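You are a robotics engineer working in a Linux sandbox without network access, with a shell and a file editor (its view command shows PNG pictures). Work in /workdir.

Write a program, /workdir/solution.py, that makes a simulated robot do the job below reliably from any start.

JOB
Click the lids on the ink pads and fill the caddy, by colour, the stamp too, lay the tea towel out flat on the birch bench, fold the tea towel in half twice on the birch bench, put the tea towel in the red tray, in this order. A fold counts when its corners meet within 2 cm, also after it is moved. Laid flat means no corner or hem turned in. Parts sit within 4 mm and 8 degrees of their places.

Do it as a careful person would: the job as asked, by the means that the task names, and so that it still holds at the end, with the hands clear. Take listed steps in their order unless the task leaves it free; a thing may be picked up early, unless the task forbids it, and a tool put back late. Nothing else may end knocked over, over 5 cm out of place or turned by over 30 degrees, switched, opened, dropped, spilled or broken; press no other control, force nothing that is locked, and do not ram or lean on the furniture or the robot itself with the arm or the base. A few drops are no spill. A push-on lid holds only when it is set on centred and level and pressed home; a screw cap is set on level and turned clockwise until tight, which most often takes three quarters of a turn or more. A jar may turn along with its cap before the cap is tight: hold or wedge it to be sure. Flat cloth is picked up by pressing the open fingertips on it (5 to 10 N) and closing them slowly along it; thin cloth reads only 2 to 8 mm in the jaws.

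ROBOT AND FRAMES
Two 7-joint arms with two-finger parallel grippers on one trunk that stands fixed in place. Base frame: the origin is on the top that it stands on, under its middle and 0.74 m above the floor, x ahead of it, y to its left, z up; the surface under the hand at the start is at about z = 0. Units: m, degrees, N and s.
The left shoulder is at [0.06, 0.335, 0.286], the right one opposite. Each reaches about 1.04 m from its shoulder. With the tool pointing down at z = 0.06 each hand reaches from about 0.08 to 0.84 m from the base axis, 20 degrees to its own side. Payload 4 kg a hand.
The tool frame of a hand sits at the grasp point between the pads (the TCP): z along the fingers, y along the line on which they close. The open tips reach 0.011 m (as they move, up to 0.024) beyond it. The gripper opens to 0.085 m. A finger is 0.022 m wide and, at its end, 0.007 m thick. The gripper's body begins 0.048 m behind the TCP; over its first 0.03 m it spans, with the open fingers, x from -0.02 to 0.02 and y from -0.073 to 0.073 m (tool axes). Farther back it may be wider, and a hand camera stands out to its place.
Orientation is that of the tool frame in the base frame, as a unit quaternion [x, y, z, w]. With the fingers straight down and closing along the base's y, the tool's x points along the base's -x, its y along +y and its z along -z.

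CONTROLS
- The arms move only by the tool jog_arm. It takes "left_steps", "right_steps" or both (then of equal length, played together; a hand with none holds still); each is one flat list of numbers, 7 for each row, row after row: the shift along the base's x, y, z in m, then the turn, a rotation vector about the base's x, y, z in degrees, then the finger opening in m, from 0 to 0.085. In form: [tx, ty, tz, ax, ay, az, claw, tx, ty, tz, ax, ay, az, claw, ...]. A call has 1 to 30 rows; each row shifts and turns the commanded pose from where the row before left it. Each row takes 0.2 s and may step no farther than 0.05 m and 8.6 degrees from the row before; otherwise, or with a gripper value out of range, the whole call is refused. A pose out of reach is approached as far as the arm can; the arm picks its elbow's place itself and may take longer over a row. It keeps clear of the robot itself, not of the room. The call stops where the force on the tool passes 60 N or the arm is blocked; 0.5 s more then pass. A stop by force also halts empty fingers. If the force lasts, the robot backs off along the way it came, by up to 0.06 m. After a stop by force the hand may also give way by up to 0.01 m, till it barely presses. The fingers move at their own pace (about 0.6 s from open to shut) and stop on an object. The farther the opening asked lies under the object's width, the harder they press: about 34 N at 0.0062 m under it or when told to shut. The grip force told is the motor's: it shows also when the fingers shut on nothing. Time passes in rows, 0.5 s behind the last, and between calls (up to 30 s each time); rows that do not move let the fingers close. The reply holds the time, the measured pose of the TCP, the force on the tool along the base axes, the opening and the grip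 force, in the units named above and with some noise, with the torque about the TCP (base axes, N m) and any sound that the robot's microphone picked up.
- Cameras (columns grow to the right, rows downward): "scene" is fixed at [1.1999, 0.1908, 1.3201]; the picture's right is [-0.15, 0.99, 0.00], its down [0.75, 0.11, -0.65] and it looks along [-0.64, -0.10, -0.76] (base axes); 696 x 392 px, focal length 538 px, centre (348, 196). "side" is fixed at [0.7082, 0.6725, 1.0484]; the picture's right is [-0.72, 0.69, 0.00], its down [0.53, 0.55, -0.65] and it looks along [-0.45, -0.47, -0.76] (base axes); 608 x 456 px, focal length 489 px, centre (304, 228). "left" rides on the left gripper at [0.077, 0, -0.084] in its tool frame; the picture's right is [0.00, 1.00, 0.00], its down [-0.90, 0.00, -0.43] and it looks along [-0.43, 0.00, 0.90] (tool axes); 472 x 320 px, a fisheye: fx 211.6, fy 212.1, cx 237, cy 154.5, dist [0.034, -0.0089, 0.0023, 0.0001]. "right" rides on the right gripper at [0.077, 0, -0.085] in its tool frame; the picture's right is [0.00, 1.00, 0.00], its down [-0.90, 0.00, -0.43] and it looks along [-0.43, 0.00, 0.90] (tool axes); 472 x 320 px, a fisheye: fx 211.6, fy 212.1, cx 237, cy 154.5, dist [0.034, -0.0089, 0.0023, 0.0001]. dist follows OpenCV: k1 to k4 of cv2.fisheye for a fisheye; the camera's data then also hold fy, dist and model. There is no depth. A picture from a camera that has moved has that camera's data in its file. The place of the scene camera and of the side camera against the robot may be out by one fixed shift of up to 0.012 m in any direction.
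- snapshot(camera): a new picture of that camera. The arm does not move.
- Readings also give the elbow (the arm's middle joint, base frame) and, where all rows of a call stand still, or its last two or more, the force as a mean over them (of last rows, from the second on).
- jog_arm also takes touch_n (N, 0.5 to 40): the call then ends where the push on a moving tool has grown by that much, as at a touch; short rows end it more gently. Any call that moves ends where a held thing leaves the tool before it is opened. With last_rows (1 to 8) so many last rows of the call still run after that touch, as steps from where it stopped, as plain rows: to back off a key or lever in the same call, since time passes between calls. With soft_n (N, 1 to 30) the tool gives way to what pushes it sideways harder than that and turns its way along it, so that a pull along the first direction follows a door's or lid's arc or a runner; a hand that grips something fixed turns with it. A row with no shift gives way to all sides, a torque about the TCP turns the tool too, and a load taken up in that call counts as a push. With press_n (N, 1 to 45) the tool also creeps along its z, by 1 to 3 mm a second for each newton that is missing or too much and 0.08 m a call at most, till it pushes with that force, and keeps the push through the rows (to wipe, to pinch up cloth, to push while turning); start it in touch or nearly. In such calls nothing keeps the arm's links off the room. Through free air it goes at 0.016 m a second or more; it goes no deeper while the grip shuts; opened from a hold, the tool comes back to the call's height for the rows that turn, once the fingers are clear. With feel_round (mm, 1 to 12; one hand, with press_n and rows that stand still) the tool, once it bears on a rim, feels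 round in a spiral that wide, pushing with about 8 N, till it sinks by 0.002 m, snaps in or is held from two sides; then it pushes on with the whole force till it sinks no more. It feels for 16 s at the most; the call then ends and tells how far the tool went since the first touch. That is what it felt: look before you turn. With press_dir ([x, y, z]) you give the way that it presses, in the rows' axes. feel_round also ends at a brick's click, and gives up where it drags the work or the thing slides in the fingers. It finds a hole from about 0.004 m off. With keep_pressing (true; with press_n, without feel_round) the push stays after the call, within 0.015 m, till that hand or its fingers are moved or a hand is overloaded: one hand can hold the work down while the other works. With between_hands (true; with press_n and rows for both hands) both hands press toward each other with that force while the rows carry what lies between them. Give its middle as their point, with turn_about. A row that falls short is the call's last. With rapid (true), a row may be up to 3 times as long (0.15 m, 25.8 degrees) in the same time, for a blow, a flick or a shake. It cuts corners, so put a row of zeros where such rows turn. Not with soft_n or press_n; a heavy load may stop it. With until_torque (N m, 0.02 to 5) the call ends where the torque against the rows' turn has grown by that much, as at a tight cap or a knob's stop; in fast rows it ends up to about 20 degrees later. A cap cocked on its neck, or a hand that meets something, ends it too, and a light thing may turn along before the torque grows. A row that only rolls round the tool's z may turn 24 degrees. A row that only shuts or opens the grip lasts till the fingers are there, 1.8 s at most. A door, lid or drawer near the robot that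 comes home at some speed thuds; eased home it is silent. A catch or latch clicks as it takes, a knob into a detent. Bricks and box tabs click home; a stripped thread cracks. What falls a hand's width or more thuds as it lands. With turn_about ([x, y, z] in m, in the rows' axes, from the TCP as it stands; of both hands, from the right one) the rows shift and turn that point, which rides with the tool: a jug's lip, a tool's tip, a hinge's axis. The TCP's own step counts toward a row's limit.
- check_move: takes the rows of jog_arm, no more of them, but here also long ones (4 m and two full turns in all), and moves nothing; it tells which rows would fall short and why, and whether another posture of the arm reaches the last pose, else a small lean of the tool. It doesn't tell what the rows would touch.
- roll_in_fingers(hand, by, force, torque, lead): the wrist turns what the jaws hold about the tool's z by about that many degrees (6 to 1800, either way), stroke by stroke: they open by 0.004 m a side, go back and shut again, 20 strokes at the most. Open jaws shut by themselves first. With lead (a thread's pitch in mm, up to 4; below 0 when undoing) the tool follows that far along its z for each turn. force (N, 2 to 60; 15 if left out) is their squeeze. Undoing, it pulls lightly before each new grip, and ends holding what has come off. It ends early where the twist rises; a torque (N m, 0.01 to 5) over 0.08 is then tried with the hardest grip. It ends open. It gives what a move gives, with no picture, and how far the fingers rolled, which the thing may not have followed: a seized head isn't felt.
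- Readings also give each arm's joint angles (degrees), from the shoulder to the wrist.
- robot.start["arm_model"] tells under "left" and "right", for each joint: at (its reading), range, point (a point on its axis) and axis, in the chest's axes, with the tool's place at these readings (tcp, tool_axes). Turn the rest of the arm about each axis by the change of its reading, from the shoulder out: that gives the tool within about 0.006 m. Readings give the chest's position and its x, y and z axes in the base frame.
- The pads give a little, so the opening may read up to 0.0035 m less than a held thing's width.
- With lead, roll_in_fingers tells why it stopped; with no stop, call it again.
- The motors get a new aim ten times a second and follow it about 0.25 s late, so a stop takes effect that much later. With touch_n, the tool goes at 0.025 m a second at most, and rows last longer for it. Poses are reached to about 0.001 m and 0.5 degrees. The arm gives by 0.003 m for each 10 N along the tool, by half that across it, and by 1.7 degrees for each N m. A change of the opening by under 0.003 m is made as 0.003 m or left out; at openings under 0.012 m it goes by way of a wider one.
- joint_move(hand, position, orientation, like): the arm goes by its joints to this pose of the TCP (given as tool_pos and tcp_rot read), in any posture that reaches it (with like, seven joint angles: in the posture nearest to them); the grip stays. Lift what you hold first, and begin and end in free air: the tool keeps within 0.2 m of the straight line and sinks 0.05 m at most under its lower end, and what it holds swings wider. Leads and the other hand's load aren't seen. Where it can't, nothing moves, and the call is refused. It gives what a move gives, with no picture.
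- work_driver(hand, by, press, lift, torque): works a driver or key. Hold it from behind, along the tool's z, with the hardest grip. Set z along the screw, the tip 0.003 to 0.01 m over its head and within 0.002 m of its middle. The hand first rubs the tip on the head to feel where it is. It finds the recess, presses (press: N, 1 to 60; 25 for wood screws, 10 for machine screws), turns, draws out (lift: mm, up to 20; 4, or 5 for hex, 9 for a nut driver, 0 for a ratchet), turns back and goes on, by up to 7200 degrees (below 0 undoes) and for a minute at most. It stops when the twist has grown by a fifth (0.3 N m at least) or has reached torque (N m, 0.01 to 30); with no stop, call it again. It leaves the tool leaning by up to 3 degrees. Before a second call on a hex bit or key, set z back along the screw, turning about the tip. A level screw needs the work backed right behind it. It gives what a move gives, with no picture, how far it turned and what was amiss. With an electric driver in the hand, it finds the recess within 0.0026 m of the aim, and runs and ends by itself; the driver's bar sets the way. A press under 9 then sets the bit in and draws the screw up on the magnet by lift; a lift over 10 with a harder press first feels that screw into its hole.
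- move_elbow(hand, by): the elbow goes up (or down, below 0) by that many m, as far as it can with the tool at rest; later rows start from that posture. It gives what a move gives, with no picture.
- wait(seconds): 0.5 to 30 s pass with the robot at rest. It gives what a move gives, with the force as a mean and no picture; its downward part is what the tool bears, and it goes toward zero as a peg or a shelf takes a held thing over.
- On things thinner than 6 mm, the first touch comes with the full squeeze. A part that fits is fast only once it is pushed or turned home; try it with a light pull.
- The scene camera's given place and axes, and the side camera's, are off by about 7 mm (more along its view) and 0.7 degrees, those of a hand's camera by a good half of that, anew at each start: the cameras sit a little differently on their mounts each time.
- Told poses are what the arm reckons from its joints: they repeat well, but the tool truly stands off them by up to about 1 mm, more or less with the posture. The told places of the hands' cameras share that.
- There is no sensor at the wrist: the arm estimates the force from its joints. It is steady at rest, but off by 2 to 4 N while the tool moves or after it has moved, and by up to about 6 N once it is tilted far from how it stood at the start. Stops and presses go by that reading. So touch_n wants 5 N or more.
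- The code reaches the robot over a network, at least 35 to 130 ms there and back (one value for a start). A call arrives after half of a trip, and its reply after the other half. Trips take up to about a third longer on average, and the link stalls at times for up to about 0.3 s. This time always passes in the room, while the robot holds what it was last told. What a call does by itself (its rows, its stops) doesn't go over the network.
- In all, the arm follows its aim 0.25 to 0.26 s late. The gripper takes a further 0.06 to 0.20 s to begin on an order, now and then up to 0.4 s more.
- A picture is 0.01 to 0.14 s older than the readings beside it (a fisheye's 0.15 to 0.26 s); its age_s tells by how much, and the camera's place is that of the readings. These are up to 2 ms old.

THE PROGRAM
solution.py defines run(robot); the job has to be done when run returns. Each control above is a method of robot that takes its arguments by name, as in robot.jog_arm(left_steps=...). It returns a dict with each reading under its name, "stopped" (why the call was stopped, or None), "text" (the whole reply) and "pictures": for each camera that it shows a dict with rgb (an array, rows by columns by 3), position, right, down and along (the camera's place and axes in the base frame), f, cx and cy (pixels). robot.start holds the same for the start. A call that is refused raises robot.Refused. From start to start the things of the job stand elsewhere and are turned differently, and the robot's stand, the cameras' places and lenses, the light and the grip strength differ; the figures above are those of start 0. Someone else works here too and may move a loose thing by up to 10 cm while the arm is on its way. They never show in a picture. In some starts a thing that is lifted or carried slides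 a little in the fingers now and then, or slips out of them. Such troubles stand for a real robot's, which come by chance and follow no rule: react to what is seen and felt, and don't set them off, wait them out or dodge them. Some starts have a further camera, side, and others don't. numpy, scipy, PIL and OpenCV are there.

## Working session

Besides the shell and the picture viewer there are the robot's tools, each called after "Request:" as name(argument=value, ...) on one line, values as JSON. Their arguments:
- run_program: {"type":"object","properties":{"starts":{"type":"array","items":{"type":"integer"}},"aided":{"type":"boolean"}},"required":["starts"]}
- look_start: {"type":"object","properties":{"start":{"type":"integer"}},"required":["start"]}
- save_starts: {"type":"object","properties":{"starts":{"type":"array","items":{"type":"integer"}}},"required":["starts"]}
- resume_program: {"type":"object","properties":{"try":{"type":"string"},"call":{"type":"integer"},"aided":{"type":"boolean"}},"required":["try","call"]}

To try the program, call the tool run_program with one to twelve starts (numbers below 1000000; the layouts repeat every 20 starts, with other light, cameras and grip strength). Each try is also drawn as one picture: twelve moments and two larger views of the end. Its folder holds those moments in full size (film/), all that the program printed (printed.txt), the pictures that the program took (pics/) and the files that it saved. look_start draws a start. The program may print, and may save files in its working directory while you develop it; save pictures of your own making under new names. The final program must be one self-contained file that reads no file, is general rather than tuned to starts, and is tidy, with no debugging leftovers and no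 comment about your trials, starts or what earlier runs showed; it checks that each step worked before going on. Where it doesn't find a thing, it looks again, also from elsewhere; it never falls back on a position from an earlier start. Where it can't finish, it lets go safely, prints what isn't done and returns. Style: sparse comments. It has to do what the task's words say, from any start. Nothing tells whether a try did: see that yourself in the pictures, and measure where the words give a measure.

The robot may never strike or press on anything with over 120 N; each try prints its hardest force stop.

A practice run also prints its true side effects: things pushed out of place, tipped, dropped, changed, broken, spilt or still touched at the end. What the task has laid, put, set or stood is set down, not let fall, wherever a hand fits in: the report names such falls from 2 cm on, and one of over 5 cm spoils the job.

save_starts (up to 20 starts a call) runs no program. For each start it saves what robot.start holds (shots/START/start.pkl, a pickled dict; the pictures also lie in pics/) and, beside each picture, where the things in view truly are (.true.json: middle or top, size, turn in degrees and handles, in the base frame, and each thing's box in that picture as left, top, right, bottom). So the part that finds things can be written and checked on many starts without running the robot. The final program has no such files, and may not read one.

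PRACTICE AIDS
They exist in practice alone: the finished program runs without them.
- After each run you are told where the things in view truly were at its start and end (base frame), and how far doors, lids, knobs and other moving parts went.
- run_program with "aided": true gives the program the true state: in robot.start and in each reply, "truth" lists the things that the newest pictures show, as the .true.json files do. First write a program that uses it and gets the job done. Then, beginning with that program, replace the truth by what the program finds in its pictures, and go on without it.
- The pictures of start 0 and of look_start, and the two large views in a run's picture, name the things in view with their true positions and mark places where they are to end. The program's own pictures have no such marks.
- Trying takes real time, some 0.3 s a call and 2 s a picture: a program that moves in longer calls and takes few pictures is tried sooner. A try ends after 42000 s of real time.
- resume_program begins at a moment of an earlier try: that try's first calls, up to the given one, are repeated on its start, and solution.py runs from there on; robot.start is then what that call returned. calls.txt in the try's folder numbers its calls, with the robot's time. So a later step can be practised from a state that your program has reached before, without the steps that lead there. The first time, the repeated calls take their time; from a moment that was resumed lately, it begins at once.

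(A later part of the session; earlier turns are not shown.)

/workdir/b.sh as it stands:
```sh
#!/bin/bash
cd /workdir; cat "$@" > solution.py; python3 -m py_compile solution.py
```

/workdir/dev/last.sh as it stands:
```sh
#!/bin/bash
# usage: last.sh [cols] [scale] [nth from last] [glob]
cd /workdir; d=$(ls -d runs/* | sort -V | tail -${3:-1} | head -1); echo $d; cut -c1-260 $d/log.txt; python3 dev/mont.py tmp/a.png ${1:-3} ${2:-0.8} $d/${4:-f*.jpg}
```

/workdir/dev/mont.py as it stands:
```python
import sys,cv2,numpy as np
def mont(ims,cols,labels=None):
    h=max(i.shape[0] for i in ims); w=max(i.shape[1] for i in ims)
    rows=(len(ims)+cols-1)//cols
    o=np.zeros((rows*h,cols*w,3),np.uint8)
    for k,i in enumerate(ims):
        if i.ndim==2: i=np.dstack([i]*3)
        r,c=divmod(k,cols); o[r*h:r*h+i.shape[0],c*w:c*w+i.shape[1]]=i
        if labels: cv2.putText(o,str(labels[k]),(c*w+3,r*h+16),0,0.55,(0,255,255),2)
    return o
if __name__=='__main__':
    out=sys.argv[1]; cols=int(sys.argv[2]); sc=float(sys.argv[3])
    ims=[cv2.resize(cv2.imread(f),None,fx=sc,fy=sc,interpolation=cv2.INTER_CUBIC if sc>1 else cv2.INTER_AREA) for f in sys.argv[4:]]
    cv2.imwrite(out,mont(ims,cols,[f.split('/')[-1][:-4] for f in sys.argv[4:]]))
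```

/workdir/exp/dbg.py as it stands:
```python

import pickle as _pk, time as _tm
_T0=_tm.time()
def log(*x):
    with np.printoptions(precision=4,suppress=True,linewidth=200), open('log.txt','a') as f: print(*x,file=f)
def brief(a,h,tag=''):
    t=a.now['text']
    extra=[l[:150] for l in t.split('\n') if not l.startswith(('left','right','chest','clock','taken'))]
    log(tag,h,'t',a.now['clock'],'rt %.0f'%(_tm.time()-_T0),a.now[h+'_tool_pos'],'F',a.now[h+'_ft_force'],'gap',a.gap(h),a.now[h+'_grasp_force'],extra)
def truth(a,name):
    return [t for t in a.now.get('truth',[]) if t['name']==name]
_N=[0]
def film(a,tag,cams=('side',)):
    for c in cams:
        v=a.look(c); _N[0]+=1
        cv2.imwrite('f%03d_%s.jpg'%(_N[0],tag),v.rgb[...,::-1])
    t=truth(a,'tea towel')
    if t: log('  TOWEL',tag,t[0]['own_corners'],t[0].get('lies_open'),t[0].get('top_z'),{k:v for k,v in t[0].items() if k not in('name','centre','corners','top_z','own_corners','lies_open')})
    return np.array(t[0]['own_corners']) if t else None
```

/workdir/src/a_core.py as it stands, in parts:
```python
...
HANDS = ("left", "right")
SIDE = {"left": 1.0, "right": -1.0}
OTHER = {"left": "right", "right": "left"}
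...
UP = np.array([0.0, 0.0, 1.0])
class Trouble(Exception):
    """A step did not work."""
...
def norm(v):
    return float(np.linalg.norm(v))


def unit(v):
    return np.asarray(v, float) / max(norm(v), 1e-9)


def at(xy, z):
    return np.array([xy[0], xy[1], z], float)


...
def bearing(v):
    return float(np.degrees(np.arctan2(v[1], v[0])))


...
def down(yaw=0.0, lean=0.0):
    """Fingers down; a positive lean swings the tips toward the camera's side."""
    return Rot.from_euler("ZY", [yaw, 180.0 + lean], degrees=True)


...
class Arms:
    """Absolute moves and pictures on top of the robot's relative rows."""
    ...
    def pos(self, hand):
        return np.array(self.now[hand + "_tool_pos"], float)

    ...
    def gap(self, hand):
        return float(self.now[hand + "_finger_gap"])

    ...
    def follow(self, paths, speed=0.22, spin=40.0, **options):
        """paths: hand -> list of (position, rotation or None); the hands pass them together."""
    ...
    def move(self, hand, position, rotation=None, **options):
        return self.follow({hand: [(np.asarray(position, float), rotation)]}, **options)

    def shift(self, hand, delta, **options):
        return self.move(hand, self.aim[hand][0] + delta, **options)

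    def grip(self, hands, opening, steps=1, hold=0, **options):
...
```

View /workdir/tmp/a.png

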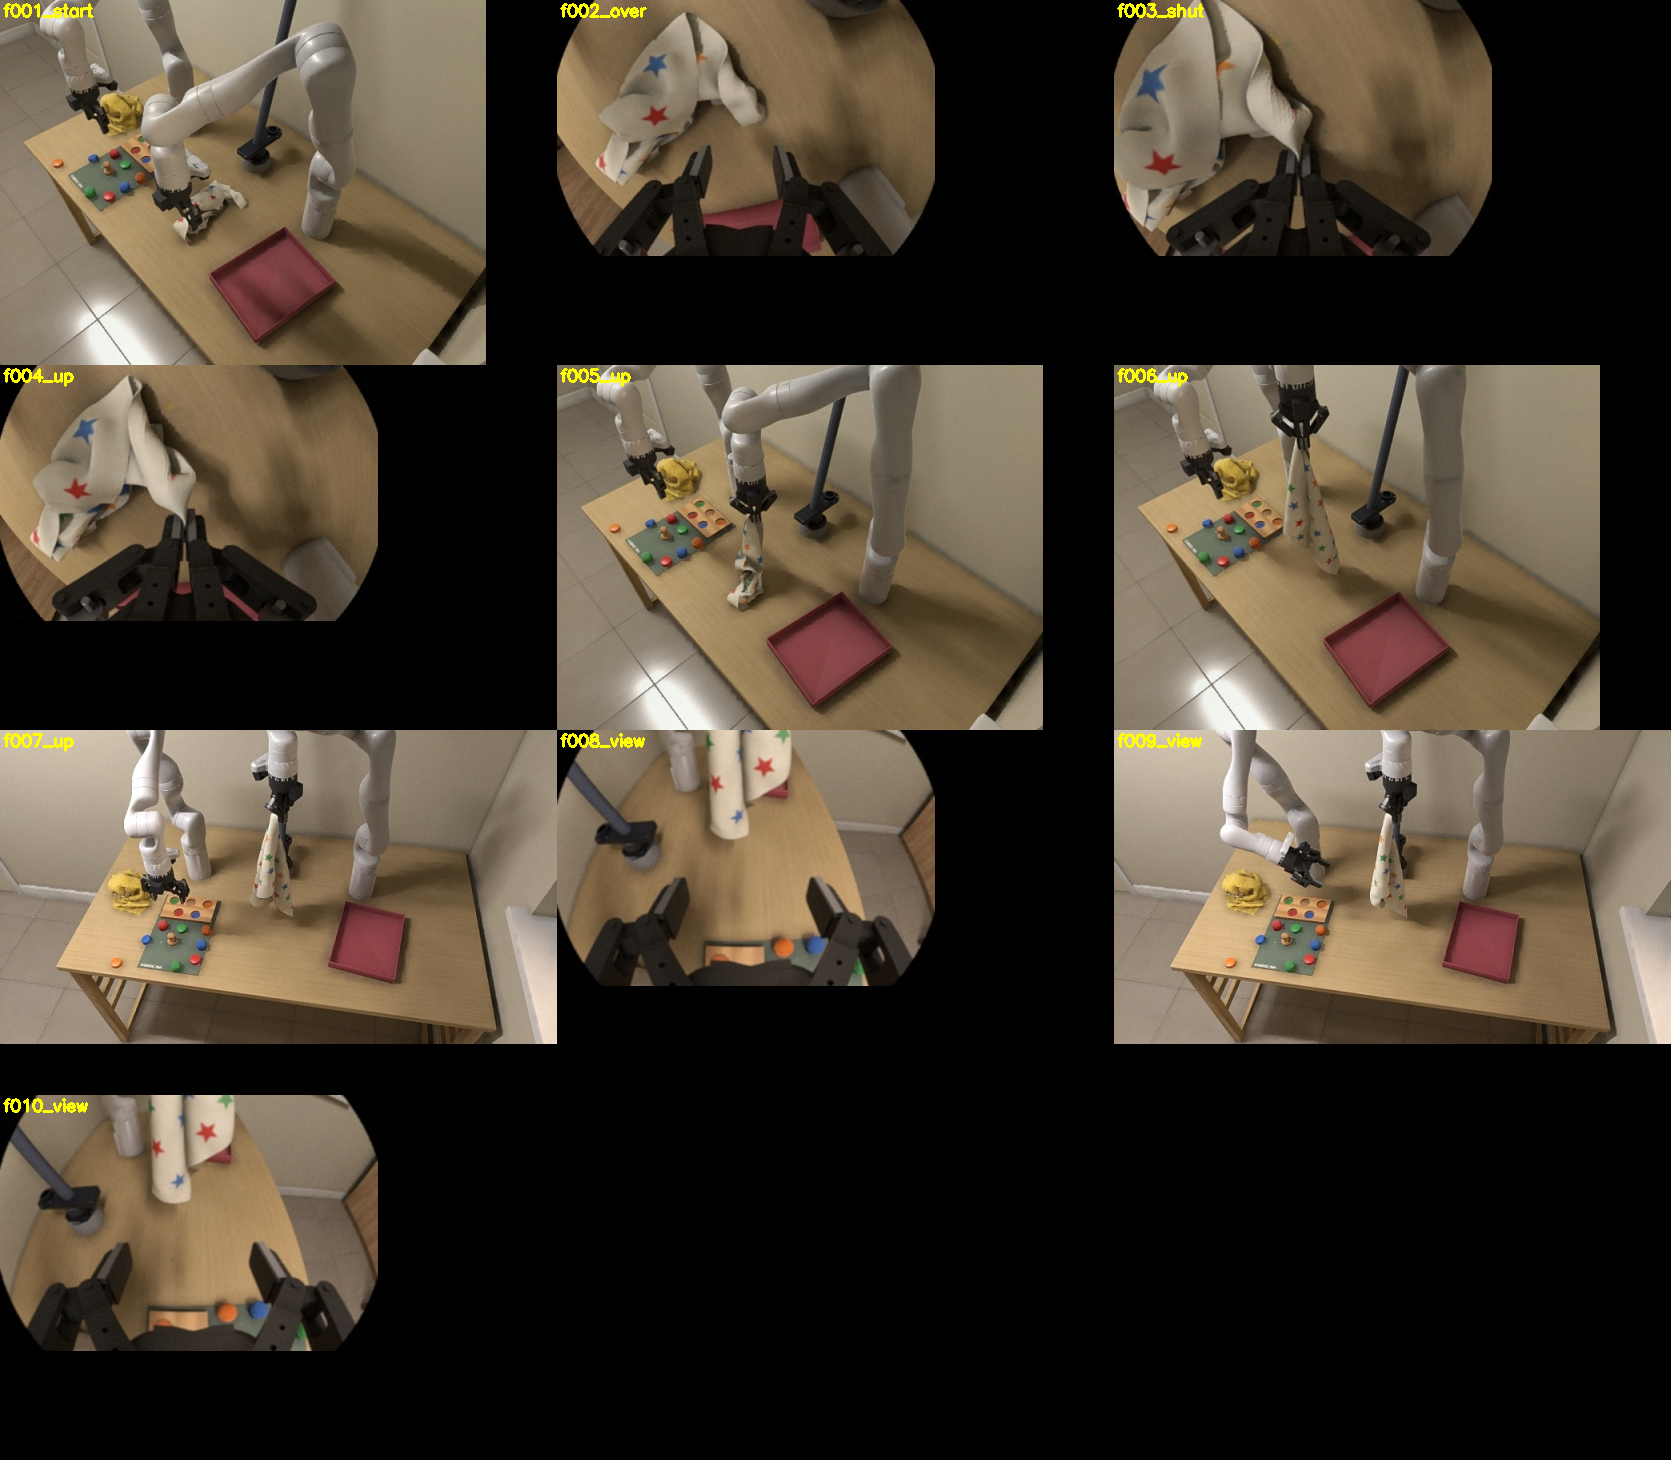

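```bash
cd /workdir; cat > exp/e3.py <<'E'
def yaw_for(h,b):
    # camera side at bearing b
    return SIDE[h]*((SIDE[h]*(b-180)+45)%360-45)
def turn_path(a,h,p,yaw,lean=0):
    x=a.aim[h][1].apply([1,0,0]); y0=yaw_for(h,bearing(x)); p0=a.aim[h][0]
    return [((p0+p)/2,down((y0+yaw)/2,lean/2)),(np.array(p,float),down(yaw,lean))]
def pinch(a,spots,opening=0.035):
    for h in spots: a.claw[h]=opening
    a.follow({h:turn_path(a,h,at(p,0.09),y,l)+[(at(p,0.028),None)] for h,(p,y,l) in spots.items()})
    rows=[[0,0,0,0,0,0,opening]]*4+[[0,0,0.0002,0,0,0,g] for g in np.linspace(opening,0,7)[1:]]+[[0,0,0,0,0,0,0]]
    brief(a,h,'pre')
    a.rows({h:np.array(rows) for h in spots},press_n=7)
    for h in spots: a.claw[h]=0; brief(a,h,'pinch')
def run(robot):
    a=Arms(robot)
    a.move('right',[0.4,-0.3,0.25],down())
    C=film(a,'start'); c=np.array(truth(a,'tea towel')[0]['centre'])
    pinch(a,{'left':(c+[0.06,0.01,0],0,0)},0.05)
    h='left'
    for k in range(2):
        o=OTHER[h]; s=SIDE[h]
        y=s*53
        a.follow({h:[(at(a.pos(h),0.25),None)]+[(np.array([0.38,-s*0.06,0.53]),down(y,35))]}); brief(a,h,'hang')
        C=film(a,'hang'); i=int(np.argmin(C[:,2])); L=a.pos(h)[2]-C[i,2]; log('L',L)
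        d=np.array([-0.6,0.8*s,0]); p0=np.array([0.42,-s*0.1,0])
        a.follow({h:[(p0+UP*(L+0.01),None),(p0+d*0.37+UP*(L-0.2),down(y,10))],o:turn_path(a,o,np.array([0.42,-s*0.32,0.2]),-y)},speed=0.2)
        C=film(a,'trail'); tip=C[i]
        u=unit((a.pos(h)-tip)[:2])
        a.claw[o]=0.035
        a.move(o,at(tip[:2]-u*0.02,0.12),down(yaw_for(o,bearing(u)))); film(a,'tip',[o])
        pinch(a,{o:(tip[:2]+u*0.018,yaw_for(o,bearing(u)),0)})
        if k==0:
            a.follow({o:[(np.array([0.36,-s*0.1,0.3]),None)],h:[(np.array([0.24,s*0.12,0.25]),None)]})
            a.grip(h,0.06); film(a,'handover')
            a.move(h,[0.35,s*0.3,0.3])
            h=o
    a.follow({h:[(np.array([0.25,SIDE[h]*0.2-0.04,0.3]),down(SIDE[h]*90))] for h in HANDS})
    a.follow({h:[(np.array([0.25,SIDE[h]*0.25-0.04,0.3]),down(SIDE[h]*90))] for h in HANDS},touch_n=5,speed=0.025)
    for h in HANDS: brief(a,h,'stretch')
    w=norm(a.pos('left')-a.pos('right'))/2-0.008
    film(a,'stretch',['scene'])
    a.follow({h:[(np.array([x,SIDE[h]*w-0.05,z]),None) for x,z in((0.2,0.28),(0.42,0.06),(0.5,0.045))] for h in HANDS})
    C=film(a,'diag',['scene'])
    a.grip('left',0.05)
    a.follow({'left':[(at(a.pos('left'),0.15),None),(np.array([0.3,0.0,0.25]),down(180,20))]})
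    C=film(a,'diag',['left'])
    dd=np.linalg.norm(C-a.pos('right'),axis=1); o=np.argsort(dd); A,B,D,Cc=C[o]
    u=unit(unit((A-B)[:2])+unit((Cc-B)[:2]))
    pinch(a,{'left':(B[:2]+u*0.018,yaw_for('left',bearing(u)),0)})
    a.follow({h:[(at(a.pos(h),0.2),None),(np.array([0.42,SIDE[h]*0.12,0.45]),down(SIDE[h]*135))] for h in HANDS})
    a.follow({h:[(np.array([0.42,SIDE[h]*0.16,0.45]),None)] for h in HANDS},touch_n=5,speed=0.025)
    for h in HANDS: brief(a,h,'stretch')
    w=norm(a.pos('left')-a.pos('right'))/2-0.004
    film(a,'edge',['scene'])
    a.follow({h:[(np.array([x,SIDE[h]*w,z]),Rot.from_euler('y',l,degrees=True)*down(SIDE[h]*135)) for x,z,l in((0.6,0.45,-20),(0.6,0.33,-10),(0.3,0.08,0),(0.15,0.04,10))] for h in HANDS})
    for h in HANDS: brief(a,h,'laid')
    film(a,'laid',['scene'])
    a.grip(HANDS,0.04)
    a.follow({h:[(at(a.pos(h),0.15),None),(np.array([0.3,0.0 if h=='left' else -0.35,0.28]),down(SIDE[h]*90,25))] for h in HANDS})
    film(a,'flat',['left'])
E
./b.sh src/a_core.py exp/dbg.py exp/e3.py
```

```text
(no output)
```

Request:
run_program(starts=[0,2,7], aided=true)

```text
start 0: the program ran to its end; ended at 92 s after 42 calls; force stops 0; side effects: none; picture: runs/005_start0/film.png
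truly, at the start (base frame, m): round ink pad middle [0.352, -0.387, 0.02], turned 90.0 degrees; round ink pad middle [0.413, -0.222, 0.02], turned -4.0 degrees; round ink pad middle [0.511, -0.285, 0.02], turned -11.0 degrees; round ink pad middle [0.349, -0.221, 0.02], turned -155.0 degrees; star stamp middle [0.41, -0.331, 0.031], turned 76.0 degrees; ink pad lid middle [0.472, -0.229, 0.014], turned 96.0 degrees; ink pad lid middle [0.418, -0.428, 0.014], turned -73.0 degrees; ink pad lid middle [0.352, -0.315, 0.014], turned -90.0 degrees; ink pad lid middle [0.523, -0.5, 0.008], turned -140.0 degrees; tea towel middle [0.275, 0.039, 0.023], its own corners [[0.381, 0.094, 0.001], [0.293, 0.033, 0.001], [0.182, 0.112, 0.001], [0.245, 0.072, 0.019]], 17% lying open; birch bench top [0.165, 0.03, 0.0], turned 90.0 degrees; towel tray top [0.301, 0.362, 0.004], turned 81.0 degrees; red tray middle [0.301, 0.362, 0.018], turned 81.0 degrees; ink board middle [0.36, -0.315, 0.003], turned 90.0 degrees; ink caddy middle [0.258, -0.315, 0.013], turned 90.0 degrees
truly, at the end (base frame, m): round ink pad middle [0.352, -0.387, 0.02], turned 90.0 degrees; round ink pad middle [0.417, -0.223, 0.02], turned 21.0 degrees; round ink pad middle [0.542, -0.286, 0.017], turned -8.0 degrees; round ink pad middle [0.399, -0.185, 0.014], turned -107.0 degrees; star stamp middle [0.49, -0.347, 0.031], turned -70.0 degrees; ink pad lid middle [0.452, -0.23, 0.014], turned 128.0 degrees; ink pad lid middle [0.418, -0.428, 0.013], turned -73.0 degrees; ink pad lid middle [0.461, -0.274, 0.014], turned -37.0 degrees; ink pad lid middle [0.523, -0.5, 0.008], turned -140.0 degrees; tea towel middle [0.343, -0.152, 0.01], its own corners [[0.542, -0.196, 0.005], [0.58, -0.179, 0.0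], [0.207, -0.143, 0.001], [0.186, -0.21, 0.037]], 38% lying open; birch bench top [0.165, 0.03, 0.0], turned 90.0 degrees; towel tray top [0.301, 0.362, 0.004], turned 81.0 degrees; ink caddy middle [0.258, -0.315, 0.013], turned 90.0 degrees; ink board middle [0.36, -0.315, 0.003], turned 90.0 degrees; yellow t-shirt middle [0.209, -0.57, 0.032], its own corners (two of the hem, then the upper outer ends) [[0.205, -0.491, 0.001], [0.213, -0.563, 0.001], [0.111, -0.619, 0.001], [0.286, -0.515, 0.001]], the middle of its top edge [0.187, -0.654, 0.005], 20% lying open

start 2: the program ran to its end; ended at 95 s after 42 calls; force stops 0; side effects: none; picture: runs/005_start2/film.png
truly, at the start (base frame, m): round ink pad middle [0.352, -0.387, 0.02], turned 90.0 degrees; round ink pad middle [0.399, -0.259, 0.02], turned 166.0 degrees; round ink pad middle [0.519, -0.329, 0.02], turned -109.0 degrees; round ink pad middle [0.352, -0.194, 0.018], turned -69.0 degrees; star stamp middle [0.418, -0.315, 0.031], turned 90.0 degrees; ink pad lid middle [0.484, -0.243, 0.014], turned -90.0 degrees; ink pad lid middle [0.418, -0.387, 0.014], turned -90.0 degrees; ink pad lid middle [0.352, -0.315, 0.014], turned -90.0 degrees; ink pad lid middle [0.501, -0.42, 0.014], turned -147.0 degrees; tea towel middle [0.257, -0.016, 0.017], its own corners [[0.37, 0.035, 0.001], [0.279, -0.015, 0.001], [0.189, 0.037, 0.001], [0.214, -0.103, 0.001]], 22% lying open; birch bench top [0.165, 0.03, 0.0], turned 90.0 degrees; towel tray top [0.371, 0.36, 0.004], turned 100.0 degrees; red tray middle [0.371, 0.36, 0.018], turned 100.0 degrees; ink board middle [0.36, -0.315, 0.003], turned 90.0 degrees; ink caddy middle [0.258, -0.315, 0.013], turned 90.0 degrees
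truly, at the end (base frame, m): round ink pad middle [0.352, -0.387, 0.02], turned 90.0 degrees; round ink pad middle [0.439, -0.245, 0.02], turned -180.0 degrees; round ink pad middle [0.519, -0.329, 0.02], turned -109.0 degrees; round ink pad middle [0.396, -0.165, 0.014], turned -58.0 degrees; star stamp middle [0.416, -0.314, 0.031], turned 90.0 degrees; ink pad lid middle [0.49, -0.241, 0.014], turned -71.0 degrees; ink pad lid middle [0.418, -0.387, 0.014], turned -90.0 degrees; ink pad lid middle [0.355, -0.319, 0.014], turned -98.0 degrees; ink pad lid middle [0.501, -0.42, 0.014], turned -147.0 degrees; tea towel middle [0.403, -0.136, 0.01], its own corners [[0.617, -0.134, -0.073], [0.528, -0.052, 0.001], [0.136, -0.171, 0.029], [0.442, -0.111, 0.017]], 32% lying open; birch bench top [0.165, 0.03, 0.0], turned 90.0 degrees; towel tray top [0.371, 0.36, 0.004], turned 100.0 degrees; ink caddy middle [0.258, -0.315, 0.013], turned 90.0 degrees; ink board middle [0.36, -0.315, 0.003], turned 90.0 degrees; yellow t-shirt middle [0.209, -0.57, 0.032], its own corners (two of the hem, then the upper outer ends) [[0.205, -0.491, 0.001], [0.213, -0.563, 0.001], [0.111, -0.619, 0.001], [0.286, -0.515, 0.001]], the middle of its top edge [0.187, -0.654, 0.005], 20% lying open

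start 7: the program ran to its end; ended at 91 s after 42 calls; force stops 0; side effects: none; picture: runs/005_start7/film.png
truly, at the start (base frame, m): round ink pad middle [0.352, -0.387, 0.02], turned 90.0 degrees; round ink pad middle [0.409, -0.227, 0.02], turned 104.0 degrees; round ink pad middle [0.504, -0.31, 0.02], turned -57.0 degrees; round ink pad middle [0.352, -0.243, 0.02], turned 90.0 degrees; star stamp middle [0.418, -0.315, 0.031], turned 90.0 degrees; ink pad lid middle [0.503, -0.251, 0.014], turned -81.0 degrees; ink pad lid middle [0.404, -0.417, 0.014], turned 92.0 degrees; ink pad lid middle [0.353, -0.332, 0.014], turned -111.0 degrees; ink pad lid middle [0.477, -0.433, 0.012], turned 82.0 degrees; tea towel middle [0.311, 0.089, 0.021], its own corners [[0.429, 0.139, 0.001], [0.354, 0.088, 0.001], [0.241, 0.156, 0.001], [0.249, 0.117, 0.033]], 18% lying open; birch bench top [0.165, 0.03, 0.0], turned 90.0 degrees; towel tray top [0.368, 0.417, 0.004], turned 77.0 degrees; ink board middle [0.36, -0.315, 0.003], turned 90.0 degrees; ink caddy middle [0.258, -0.315, 0.013], turned 90.0 degrees; red tray middle [0.368, 0.417, 0.018], turned 77.0 degrees
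truly, at the end (base frame, m): round ink pad middle [0.352, -0.387, 0.02], turned 90.0 degrees; round ink pad middle [0.207, -0.122, 0.018], turned -2.0 degrees; round ink pad middle [0.523, -0.312, 0.02], turned -63.0 degrees; round ink pad middle [0.417, -0.239, 0.02], turned 130.0 degrees; star stamp middle [0.416, -0.317, 0.031], turned 82.0 degrees; ink pad lid middle [0.533, -0.271, 0.012], turned -76.0 degrees; ink pad lid middle [0.404, -0.417, 0.014], turned 92.0 degrees; ink pad lid middle [0.353, -0.332, 0.014], turned -111.0 degrees; ink pad lid middle [0.477, -0.433, 0.012], turned 82.0 degrees; tea towel middle [0.385, -0.14, 0.011], its own corners [[0.393, -0.06, 0.001], [0.517, -0.193, 0.015], [0.129, -0.181, 0.01], [0.448, -0.122, 0.009]], 30% lying open; birch bench top [0.165, 0.03, 0.0], turned 90.0 degrees; towel tray top [0.368, 0.417, 0.004], turned 77.0 degrees; ink caddy middle [0.258, -0.315, 0.013], turned 90.0 degrees; ink board middle [0.36, -0.315, 0.003], turned 90.0 degrees; yellow t-shirt middle [0.209, -0.57, 0.032], its own corners (two of the hem, then the upper outer ends) [[0.205, -0.491, 0.001], [0.213, -0.563, 0.001], [0.111, -0.619, 0.001], [0.286, -0.515, 0.001]], the middle of its top edge [0.187, -0.654, 0.005], 20% lying open
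```

```bash
cd /workdir; dev/last.sh 4 0.7 3
```

```text
runs/005_start0
  TOWEL start [[0.381, 0.094, 0.001], [0.293, 0.033, 0.001], [0.182, 0.112, 0.001], [0.245, 0.072, 0.019]] 0.17 0.063 {}
pre left t 3.8 rt 6 [0.3347, 0.049, 0.0284] F [-1.5, -0.3, 1.6] gap 0.0504 0.3 []
pinch left t 7.0 rt 28 [0.3352, 0.049, 0.0299] F [-0.8, 0.8, 5.3] gap 0.0058 21.9 []
hang left t 10.4 rt 53 [0.379, -0.059, 0.527] F [-1.7, -0.6, -0.6] gap 0.005 21.1 []
  TOWEL hang [[0.363, -0.012, 0.46], [0.412, -0.1, 0.457], [0.267, -0.129, 0.295], [0.443, -0.155, 0.357]] 0.11 0.56 {}
L 0.23200000000000004
  TOWEL trail [[0.216, 0.225, 0.001], [0.292, 0.146, 0.019], [0.311, -0.068, 0.001], [0.387, -0.019, 0.013]] 0.26 0.073 {}
  TOWEL tip [[0.216, 0.225, 0.001], [0.292, 0.146, 0.019], [0.311, -0.068, 0.001], [0.387, -0.019, 0.013]] 0.26 0.073 {}
pre right t 18.7 rt 128 [0.3034, -0.0502, 0.0301] F [-1.6, 0.1, -1.2] gap 0.0356 0.2 []
pinch right t 27.3 rt 218 [0.3041, -0.0495, 0.0264] F [0.2, -1.1, 6.7] gap 0.0061 4.7 []
  TOWEL handover [[0.234, 0.022, 0.009], [0.323, 0.098, 0.001], [0.379, -0.163, 0.126], [0.401, -0.09, 0.206]] 0.18 0.288 {}
hang right t 35.7 rt 287 [0.379, 0.0599, 0.5265] F [-1.2, -0.9, -1.1] gap 0.0025 33.8 []
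  TOWEL hang [[0.377, 0.118, 0.101], [0.293, 0.063, 0.059], [0.424, 0.063, 0.346], [0.378, 0.116, 0.442]] 0.12 0.528 {}
L 0.46749999999999997
  TOWEL trail [[0.377, 0.034, 0.001], [0.336, 0.037, 0.001], [0.189, -0.233, 0.09], [0.231, -0.166, 0.175]] 0.24 0.257 {}
  TOWEL tip [[0.377, 0.034, 0.001], [0.336, 0.037, 0.001], [0.2, -0.25, 0.091], [0.231, -0.166, 0.175]] 0.24 0.257 {}
pre left t 43.6 rt 351 [0.3269, 0.0209, 0.0284] F [0.2, 0.6, 0.0] gap 0.0353 0.0 []
pinch left t 47.4 rt 382 [0.3272, 0.0205, 0.0251] F [-1.2, 1.6, 6.8] gap 0.0007 34.5 []
stretch left t 52.5 rt 418 [0.2501, 0.2097, 0.3003] F [-1.1, -0.5, 0.8] gap 0.0 27.3 []
stretch right t 52.5 rt 418 [0.25, -0.2907, 0.2996] F [-0.4, -0.6, -2.1] gap 0.0025 33.9 []
  TOWEL stretch [[0.318, -0.025, 0.001], [0.321, -0.057, 0.001], [0.231, -0.36, 0.134], [0.298, -0.298, 0.212]] 0.21 0.291 {}
  TOWEL diag [[0.301, -0.017, 0.003], [0.313, -0.044, 0.001], [0.358, -0.359, 0.029], [0.453, -0.273, 0.007]] 0.29 0.069 {}
  TOWEL diag [[0.301, -0.017, 0.003], [0.313, -0.044, 0.001], [0.359, -0.36, 0.029], [0.453, -0.273, 0.007]] 0.29 0.068 {}
pre left t 63.7 rt 528 [0.3553, -0.2933, 0.1118] F [-1.3, 0.7, 0.4] gap 0.0356 0.0 []
pinch left t 67.5 rt 566 [0.3554, -0.2936, 0.075] F [-0.6, 0.8, 0.1] gap 0.0 26.8 []
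stretch left t 74.8 rt 624 [0.4196, 0.1591, 0.4485] F [-0.9, 0.0, -0.2] gap 0.0 26.7 []
stretch right t 74.8 rt 624 [0.4213, -0.1609, 0.4511] F [-0.3, -1.4, -0.1] gap 0.0025 33.5 []
  TOWEL edge [[0.412, -0.169, 0.005], [0.412, -0.129, 0.001], [0.394, -0.201, 0.283], [0.458, -0.2, 0.367]] 0.1 0.443 {}
laid left t 87.3 rt 706 [0.1498, 0.1543, 0.0389] F [-0.8, 2.1, 1.2] gap 0.0 27.1 []
laid right t 87.3 rt 706 [0.1505, -0.1557, 0.0407] F [-0.9, -2.9, -1.4] gap 0.0025 33.9 []
  TOWEL laid [[0.542, -0.196, 0.005], [0.58, -0.179, 0.0], [0.208, -0.143, 0.001], [0.187, -0.204, 0.044]] 0.37 0.045 {}
  TOWEL flat [[0.542, -0.196, 0.005], [0.58, -0.179, 0.0], [0.207, -0.143, 0.001], [0.186, -0.21, 0.037]] 0.38 0.044 {}
```

View /workdir/tmp/a.png

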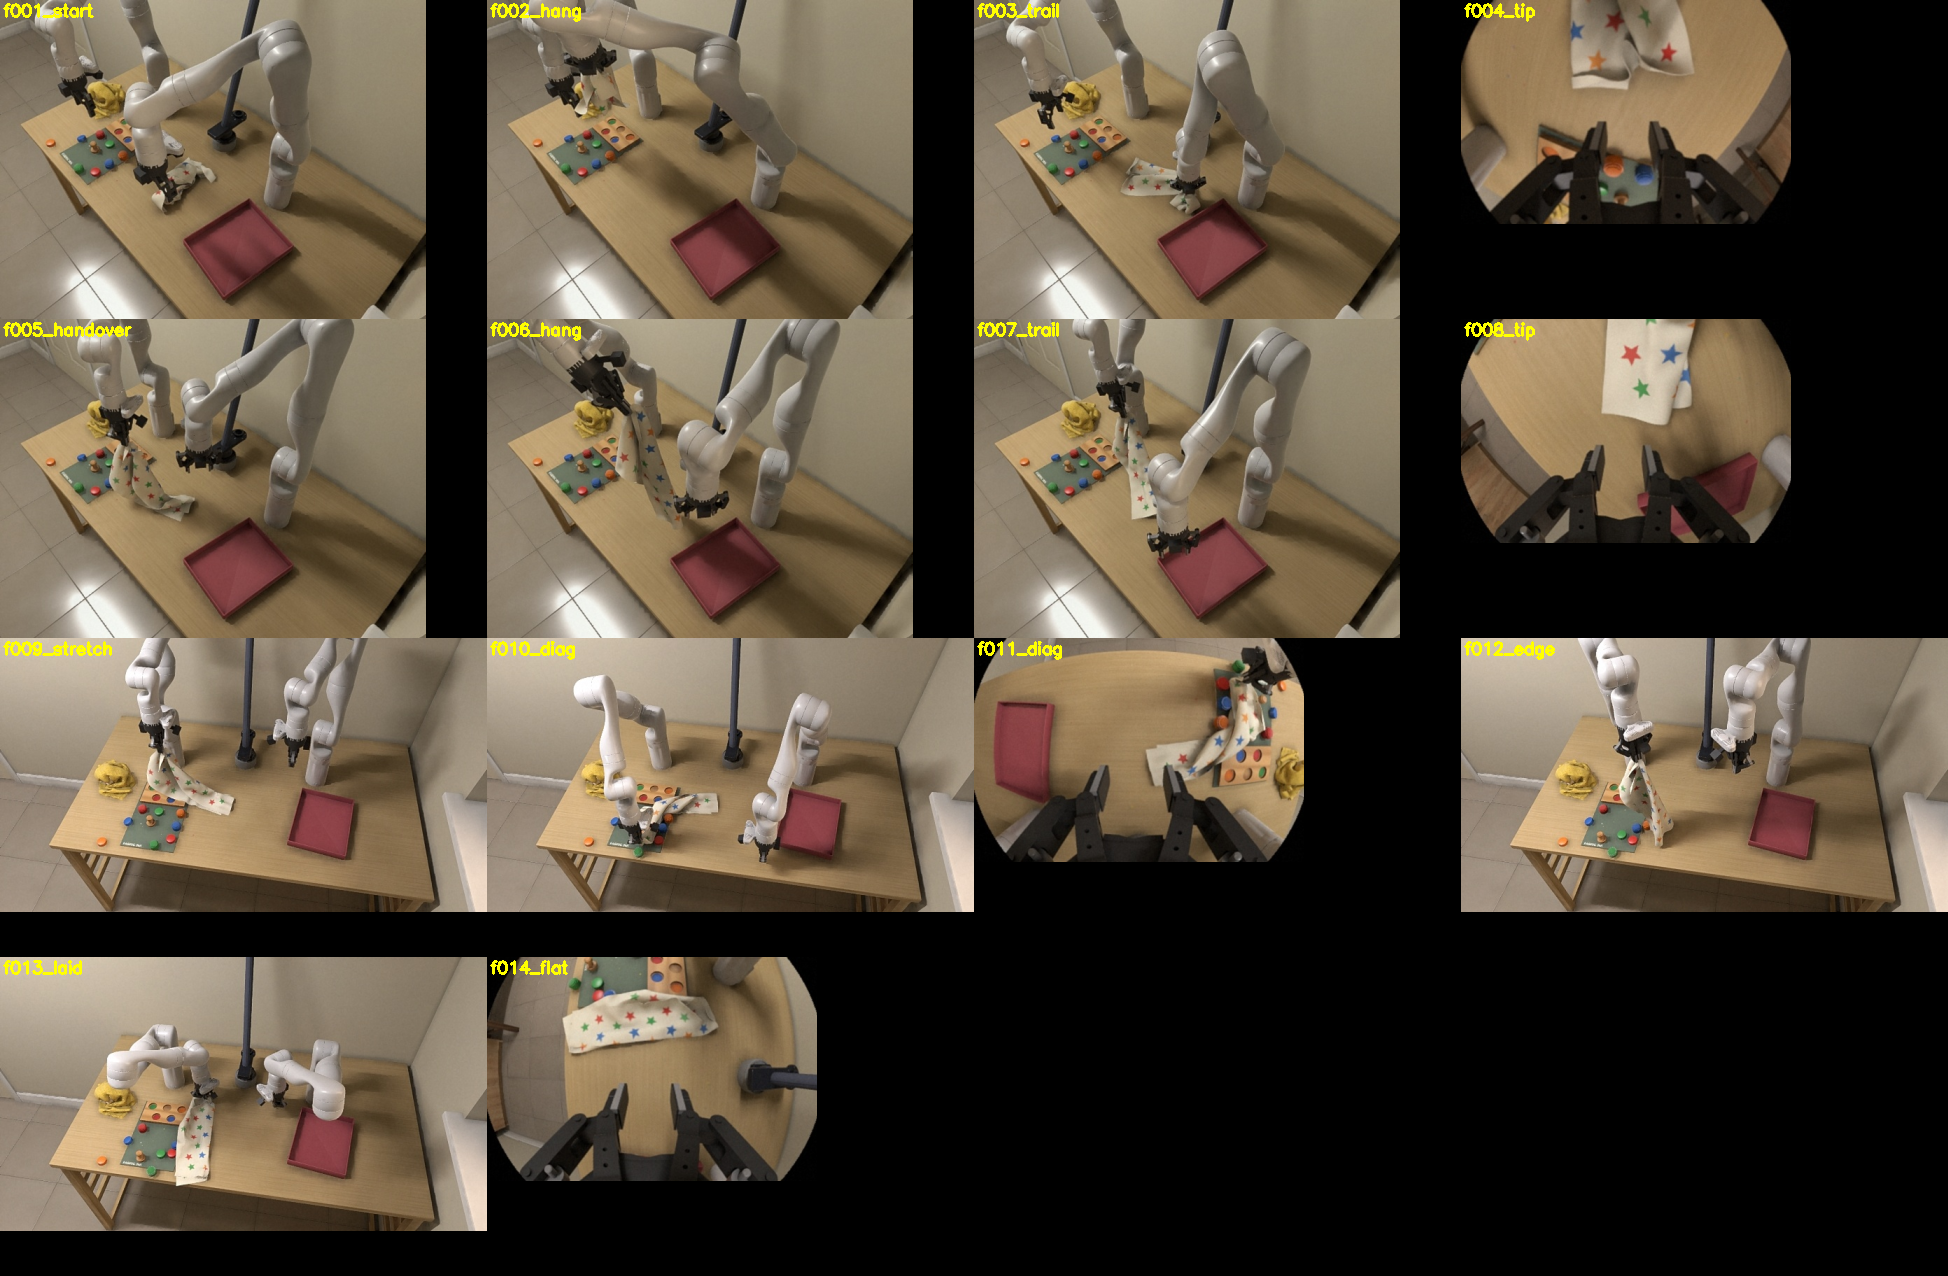

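```bash
cd /workdir; for s in 2 7; do echo == $s; grep -v "^pre\|tip\|diag" runs/005_start$s/log.txt | head -17 | cut -c1-150; done;  python3 dev/mont.py tmp/a.png 4 0.7 runs/005_start{2,7}/f00[2468]*.jpg
```

```text
== 2
  TOWEL start [[0.37, 0.035, 0.001], [0.279, -0.015, 0.001], [0.189, 0.037, 0.001], [0.214, -0.103, 0.001]] 0.22 0.059 {}
pinch left t 7.7 rt 27 [0.3171, -0.0064, 0.0308] F [1.6, 0.0, 7.6] gap 0.012 33.7 []
hang left t 10.8 rt 43 [0.3798, -0.0587, 0.5286] F [1.0, -1.1, -0.7] gap 0.0112 31.7 []
  TOWEL hang [[0.393, -0.029, 0.402], [0.4, -0.043, 0.339], [0.326, -0.046, 0.175], [0.388, -0.096, 0.301]] 0.11 0.534 {}
L 0.35359999999999997
  TOWEL trail [[0.216, 0.232, 0.038], [0.279, 0.202, 0.001], [0.348, -0.046, 0.001], [0.32, 0.071, 0.001]] 0.21 0.152 {}
pinch right t 29.0 rt 130 [0.3382, -0.0299, 0.0259] F [-0.8, 0.8, 5.5] gap 0.004 4.4 []
  TOWEL handover [[0.266, 0.19, 0.001], [0.355, 0.066, 0.004], [0.368, -0.113, 0.285], [0.266, -0.155, 0.004]] 0.25 0.285 {}
hang right t 37.4 rt 175 [0.3803, 0.0595, 0.5265] F [-1.8, 0.2, -3.5] gap 0.0019 36.3 []
  TOWEL hang [[0.356, 0.155, 0.017], [0.394, 0.078, 0.134], [0.384, 0.055, 0.508], [0.335, 0.035, 0.232]] 0.1 0.523 {}
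L 0.5095
  TOWEL trail [[0.324, 0.136, 0.001], [0.34, -0.075, 0.004], [0.205, -0.207, 0.292], [0.173, -0.18, 0.004]] 0.26 0.295 {}
pinch left t 48.2 rt 233 [0.3171, 0.1193, 0.0254] F [0.3, -0.1, 6.3] gap 0.0 28.9 []
stretch left t 52.9 rt 264 [0.2505, 0.2089, 0.2991] F [2.0, -0.8, 1.7] gap 0.0 29.3 []
stretch right t 52.9 rt 264 [0.2498, -0.2905, 0.2959] F [0.2, 1.0, -1.2] gap 0.0019 35.6 []
  TOWEL stretch [[0.293, 0.099, 0.002], [0.367, -0.085, 0.004], [0.25, -0.305, 0.285], [0.188, -0.192, 0.007]] 0.28 0.285 {}
pinch left t 69.9 rt 421 [0.3586, -0.0839, 0.0255] F [-0.4, 0.0, 6.5] gap 0.0013 35.4 []
== 7
  TOWEL start [[0.429, 0.139, 0.001], [0.354, 0.088, 0.001], [0.241, 0.156, 0.001], [0.249, 0.117, 0.033]] 0.18 0.059 {}
pinch left t 7.8 rt 39 [0.3714, 0.098, 0.0303] F [0.5, 0.2, 7.7] gap 0.0041 29.6 []
hang left t 11.1 rt 59 [0.379, -0.0591, 0.526] F [0.5, 2.9, 0.0] gap 0.0037 30.6 []
  TOWEL hang [[0.406, -0.021, 0.437], [0.35, -0.064, 0.332], [0.317, -0.154, 0.204], [0.37, -0.057, 0.388]] 0.09 0.545 {}
L 0.32200000000000006
  TOWEL trail [[0.23, 0.242, 0.041], [0.259, 0.086, 0.005], [0.294, -0.109, 0.001], [0.35, 0.098, 0.001]] 0.27 0.121 {}
pinch right t 24.5 rt 173 [0.2888, -0.0917, 0.0258] F [-1.3, -1.4, 8.1] gap 0.002 29.4 []
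  TOWEL handover [[0.272, 0.188, 0.001], [0.296, 0.085, 0.001], [0.366, -0.12, 0.276], [0.442, -0.045, 0.039]] 0.22 0.282 {}
hang right t 32.7 rt 224 [0.3796, 0.0597, 0.5288] F [-1.1, -2.0, -0.2] gap 0.002 29.7 []
  TOWEL hang [[0.374, 0.107, 0.015], [0.422, 0.109, 0.146], [0.382, 0.057, 0.499], [0.399, 0.09, 0.261]] 0.07 0.525 {}
L 0.5138
  TOWEL trail [[0.438, 0.135, 0.01], [0.473, 0.109, 0.143], [0.418, 0.093, 0.492], [0.44, 0.113, 0.255]] 0.06 0.518 {}
pinch left t 42.3 rt 284 [0.4284, 0.1203, 0.024] F [-1.7, 3.3, 7.2] gap 0.0 23.9 []
stretch left t 48.8 rt 324 [0.2519, 0.2093, 0.2973] F [-0.4, 0.5, -0.6] gap 0.0 24.1 []
stretch right t 48.8 rt 324 [0.2502, -0.2904, 0.3006] F [-0.5, 2.2, -1.1] gap 0.002 30.3 []
  TOWEL stretch [[0.278, 0.088, 0.002], [0.392, -0.1, 0.01], [0.251, -0.31, 0.278], [0.217, -0.202, 0.004]] 0.29 0.285 {}
pinch left t 67.1 rt 487 [0.3834, -0.1063, 0.0261] F [-1.3, 1.5, 6.7] gap 0.0 23.6 []
```

View /workdir/tmp/a.png

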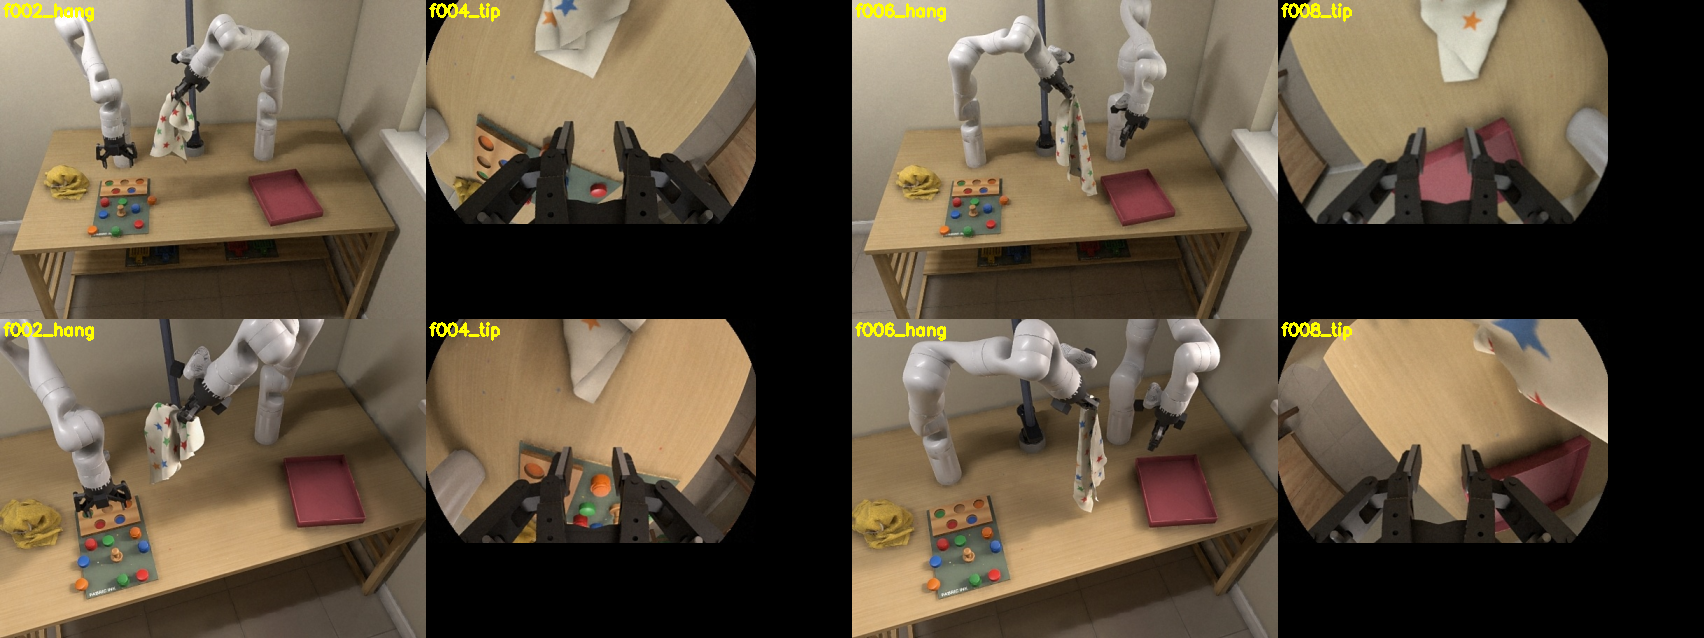

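```bash
cd /workdir; cat runs/005_start2/calls.txt | sed -n 14,22p; cat >> exp/dbg.py <<'E'
_call=Arms.call
def _logged(self,name,**args):
    r=_call(self,name,**args)
    if name!='snapshot':
        extra=[l[:230] for l in r['text'].split('\n') if not l.startswith(('left_','right_','chest','clock','taken','left joints allow','right joints allow')) and 'by as much as was asked' not in l]
        if extra: log('   !!',r['clock'],name,extra)
    return r
Arms.call=_logged
E
python3 - <<'E'
s=open('exp/e3.py').read()
head=s[:s.index('def pinch')]
tail=s[s.index("    a.follow({h:[(np.array([0.25,SIDE[h]*0.2-0.04"):]
mid='''def pinch(a,spots,opening=0.05,n=12,f=7):
    for h in spots: a.claw[h]=opening
    a.follow({h:turn_path(a,h,at(p,0.07),y,l)+[(at(p,0.028),None)] for h,(p,y,l) in spots.items()})
    rows=[[0,0,0,0,0,0,opening]]*4+[[0,0,0.0002,0,0,0,g] for g in np.linspace(opening,0,n+1)[1:]]+[[0,0,0,0,0,0,0]]
    t=a.now['clock']
    a.rows({h:np.array(rows) for h in spots},press_n=f)
    for h in spots: a.claw[h]=0; brief(a,h,'pinch %.1fs'%(a.now['clock']-t))
def corner(a,h,i,u):
    for d in (0.02,0.028,0.035):
        tip=film(a,'tip',[h,'scene'])[i]
        pinch(a,{h:(tip[:2]+u*d,yaw_for(h,bearing(u)),0)})
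        a.shift(h,[0,0,0.04]); brief(a,h,'up')
        if a.gap(h)>0.001: film(a,'got',[h]); return
        a.grip(h,0.05)
    raise Trouble('no')
'''
open('exp/lib3.py','w').write(head+mid)
run='''def run(robot):
    a=Arms(robot)
    C=film(a,'trail'); 
    corner(a,'left',0,unit((a.pos('right')-C[0])[:2]))
'''
tail=tail.replace("pinch(a,{'left':(B[:2]+u*0.018,yaw_for('left',bearing(u)),0)})","corner(a,'left',o[1],u)")
tail=tail.replace("(np.array([x,SIDE[h]*w-0.05,z]),None)","(np.array([x,SIDE[h]*w-0.01,z+(0.05 if h=='right' else 0)]),None)")
open('exp/e4.py','w').write(run+tail)
E
./b.sh src/a_core.py exp/dbg.py exp/lib3.py exp/e4.py
```

```text
14 32.5 s jog_arm
15 32.6 s snapshot
16 34.9 s jog_arm
17 37.4 s jog_arm
18 37.5 s snapshot
19 41.8 s jog_arm
20 41.9 s snapshot
21 43.4 s jog_arm
22 43.5 s snapshot
```

Request:
resume_program(try="runs/005_start2", call=21, aided=true)

```text
start 2: the program crashed; ended at 76 s after 19 calls; force stops 0; side effects: towel is still touched; picture: runs/006_start2/film.png
truly, at the start (base frame, m): round ink pad middle [0.352, -0.387, 0.02], turned 90.0 degrees; round ink pad middle [0.399, -0.259, 0.02], turned 166.0 degrees; round ink pad middle [0.519, -0.329, 0.02], turned -109.0 degrees; round ink pad middle [0.352, -0.194, 0.018], turned -69.0 degrees; star stamp middle [0.418, -0.315, 0.031], turned 90.0 degrees; ink pad lid middle [0.484, -0.243, 0.014], turned -90.0 degrees; ink pad lid middle [0.418, -0.387, 0.014], turned -90.0 degrees; ink pad lid middle [0.352, -0.315, 0.014], turned -90.0 degrees; ink pad lid middle [0.501, -0.42, 0.014], turned -147.0 degrees; tea towel middle [0.257, -0.016, 0.017], its own corners [[0.37, 0.035, 0.001], [0.279, -0.015, 0.001], [0.189, 0.037, 0.001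], [0.214, -0.103, 0.001]], 22% lying open; birch bench top [0.165, 0.03, 0.0], turned 90.0 degrees; towel tray top [0.371, 0.36, 0.004], turned 100.0 degrees; red tray middle [0.371, 0.36, 0.018], turned 100.0 degrees; ink board middle [0.36, -0.315, 0.003], turned 90.0 degrees; ink caddy middle [0.258, -0.315, 0.013], turned 90.0 degrees
truly, at the end (base frame, m): round ink pad middle [0.352, -0.387, 0.02], turned 90.0 degrees; round ink pad middle [0.399, -0.259, 0.02], turned 166.0 degrees; round ink pad middle [0.519, -0.329, 0.02], turned -109.0 degrees; round ink pad middle [0.352, -0.194, 0.018], turned -69.0 degrees; star stamp middle [0.418, -0.315, 0.031], turned 90.0 degrees; ink pad lid middle [0.484, -0.243, 0.014], turned -90.0 degrees; ink pad lid middle [0.418, -0.387, 0.014], turned -90.0 degrees; ink pad lid middle [0.352, -0.315, 0.014], turned -90.0 degrees; ink pad lid middle [0.501, -0.42, 0.014], turned -147.0 degrees; tea towel middle [0.227, -0.08, 0.077], its own corners [[0.372, 0.103, 0.002], [0.344, -0.088, 0.004], [0.205, -0.207, 0.292], [0.173, -0.179, 0.003]], 25% lying open; birch bench top [0.165, 0.03, 0.0], turned 90.0 degrees; towel tray top [0.371, 0.36, 0.004], turned 100.0 degrees; red tray middle [0.371, 0.36, 0.018], turned 100.0 degrees; ink caddy middle [0.258, -0.315, 0.013], turned 90.0 degrees; ink board middle [0.36, -0.315, 0.003], turned 90.0 degrees
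Traceback (most recent call last):
  File "solution.py", line 224, in run
    corner(a,'left',0,unit((a.pos('right')-C[0])[:2]))
    ~~~~~~^^^^^^^^^^^^^^^^^^^^^^^^^^^^^^^^^^^^^^^^^^^^
  File "solution.py", line 220, in corner
    raise Trouble('no')
<run_path>.Trouble: no
```

```bash
cd /workdir; dev/last.sh 4 0.7 1 | cut -c1-200
```

```text
runs/006_start2
  TOWEL trail [[0.324, 0.136, 0.001], [0.34, -0.075, 0.004], [0.205, -0.207, 0.292], [0.173, -0.18, 0.004]] 0.26 0.295 {}
  TOWEL tip [[0.324, 0.136, 0.001], [0.34, -0.075, 0.004], [0.205, -0.207, 0.292], [0.173, -0.18, 0.004]] 0.26 0.295 {}
pinch 6.1s left t 51.0 rt 266 [0.3179, 0.1172, 0.0255] F [1.2, 0.3, 9.0] gap 0.0 28.9 []
up left t 51.8 rt 270 [0.3174, 0.118, 0.0626] F [2.4, -1.1, -0.5] gap 0.0 29.1 []
  TOWEL tip [[0.335, 0.129, 0.001], [0.341, -0.076, 0.004], [0.205, -0.207, 0.292], [0.173, -0.18, 0.003]] 0.26 0.295 {}
pinch 6.9s left t 61.3 rt 327 [0.3251, 0.1031, 0.0262] F [-0.9, 0.0, 7.3] gap 0.0 29.0 []
up left t 62.1 rt 332 [0.325, 0.1032, 0.0631] F [-0.1, 2.5, -1.2] gap 0.0 29.5 []
  TOWEL tip [[0.355, 0.116, 0.001], [0.342, -0.08, 0.004], [0.205, -0.207, 0.292], [0.173, -0.179, 0.004]] 0.25 0.295 {}
pinch 8.9s left t 73.6 rt 396 [0.3422, 0.083, 0.0262] F [1.4, -0.4, 6.5] gap 0.0 8.4 []
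up left t 74.3 rt 399 [0.3414, 0.0837, 0.0628] F [2.3, -0.7, 0.2] gap 0.0 8.4 []
```

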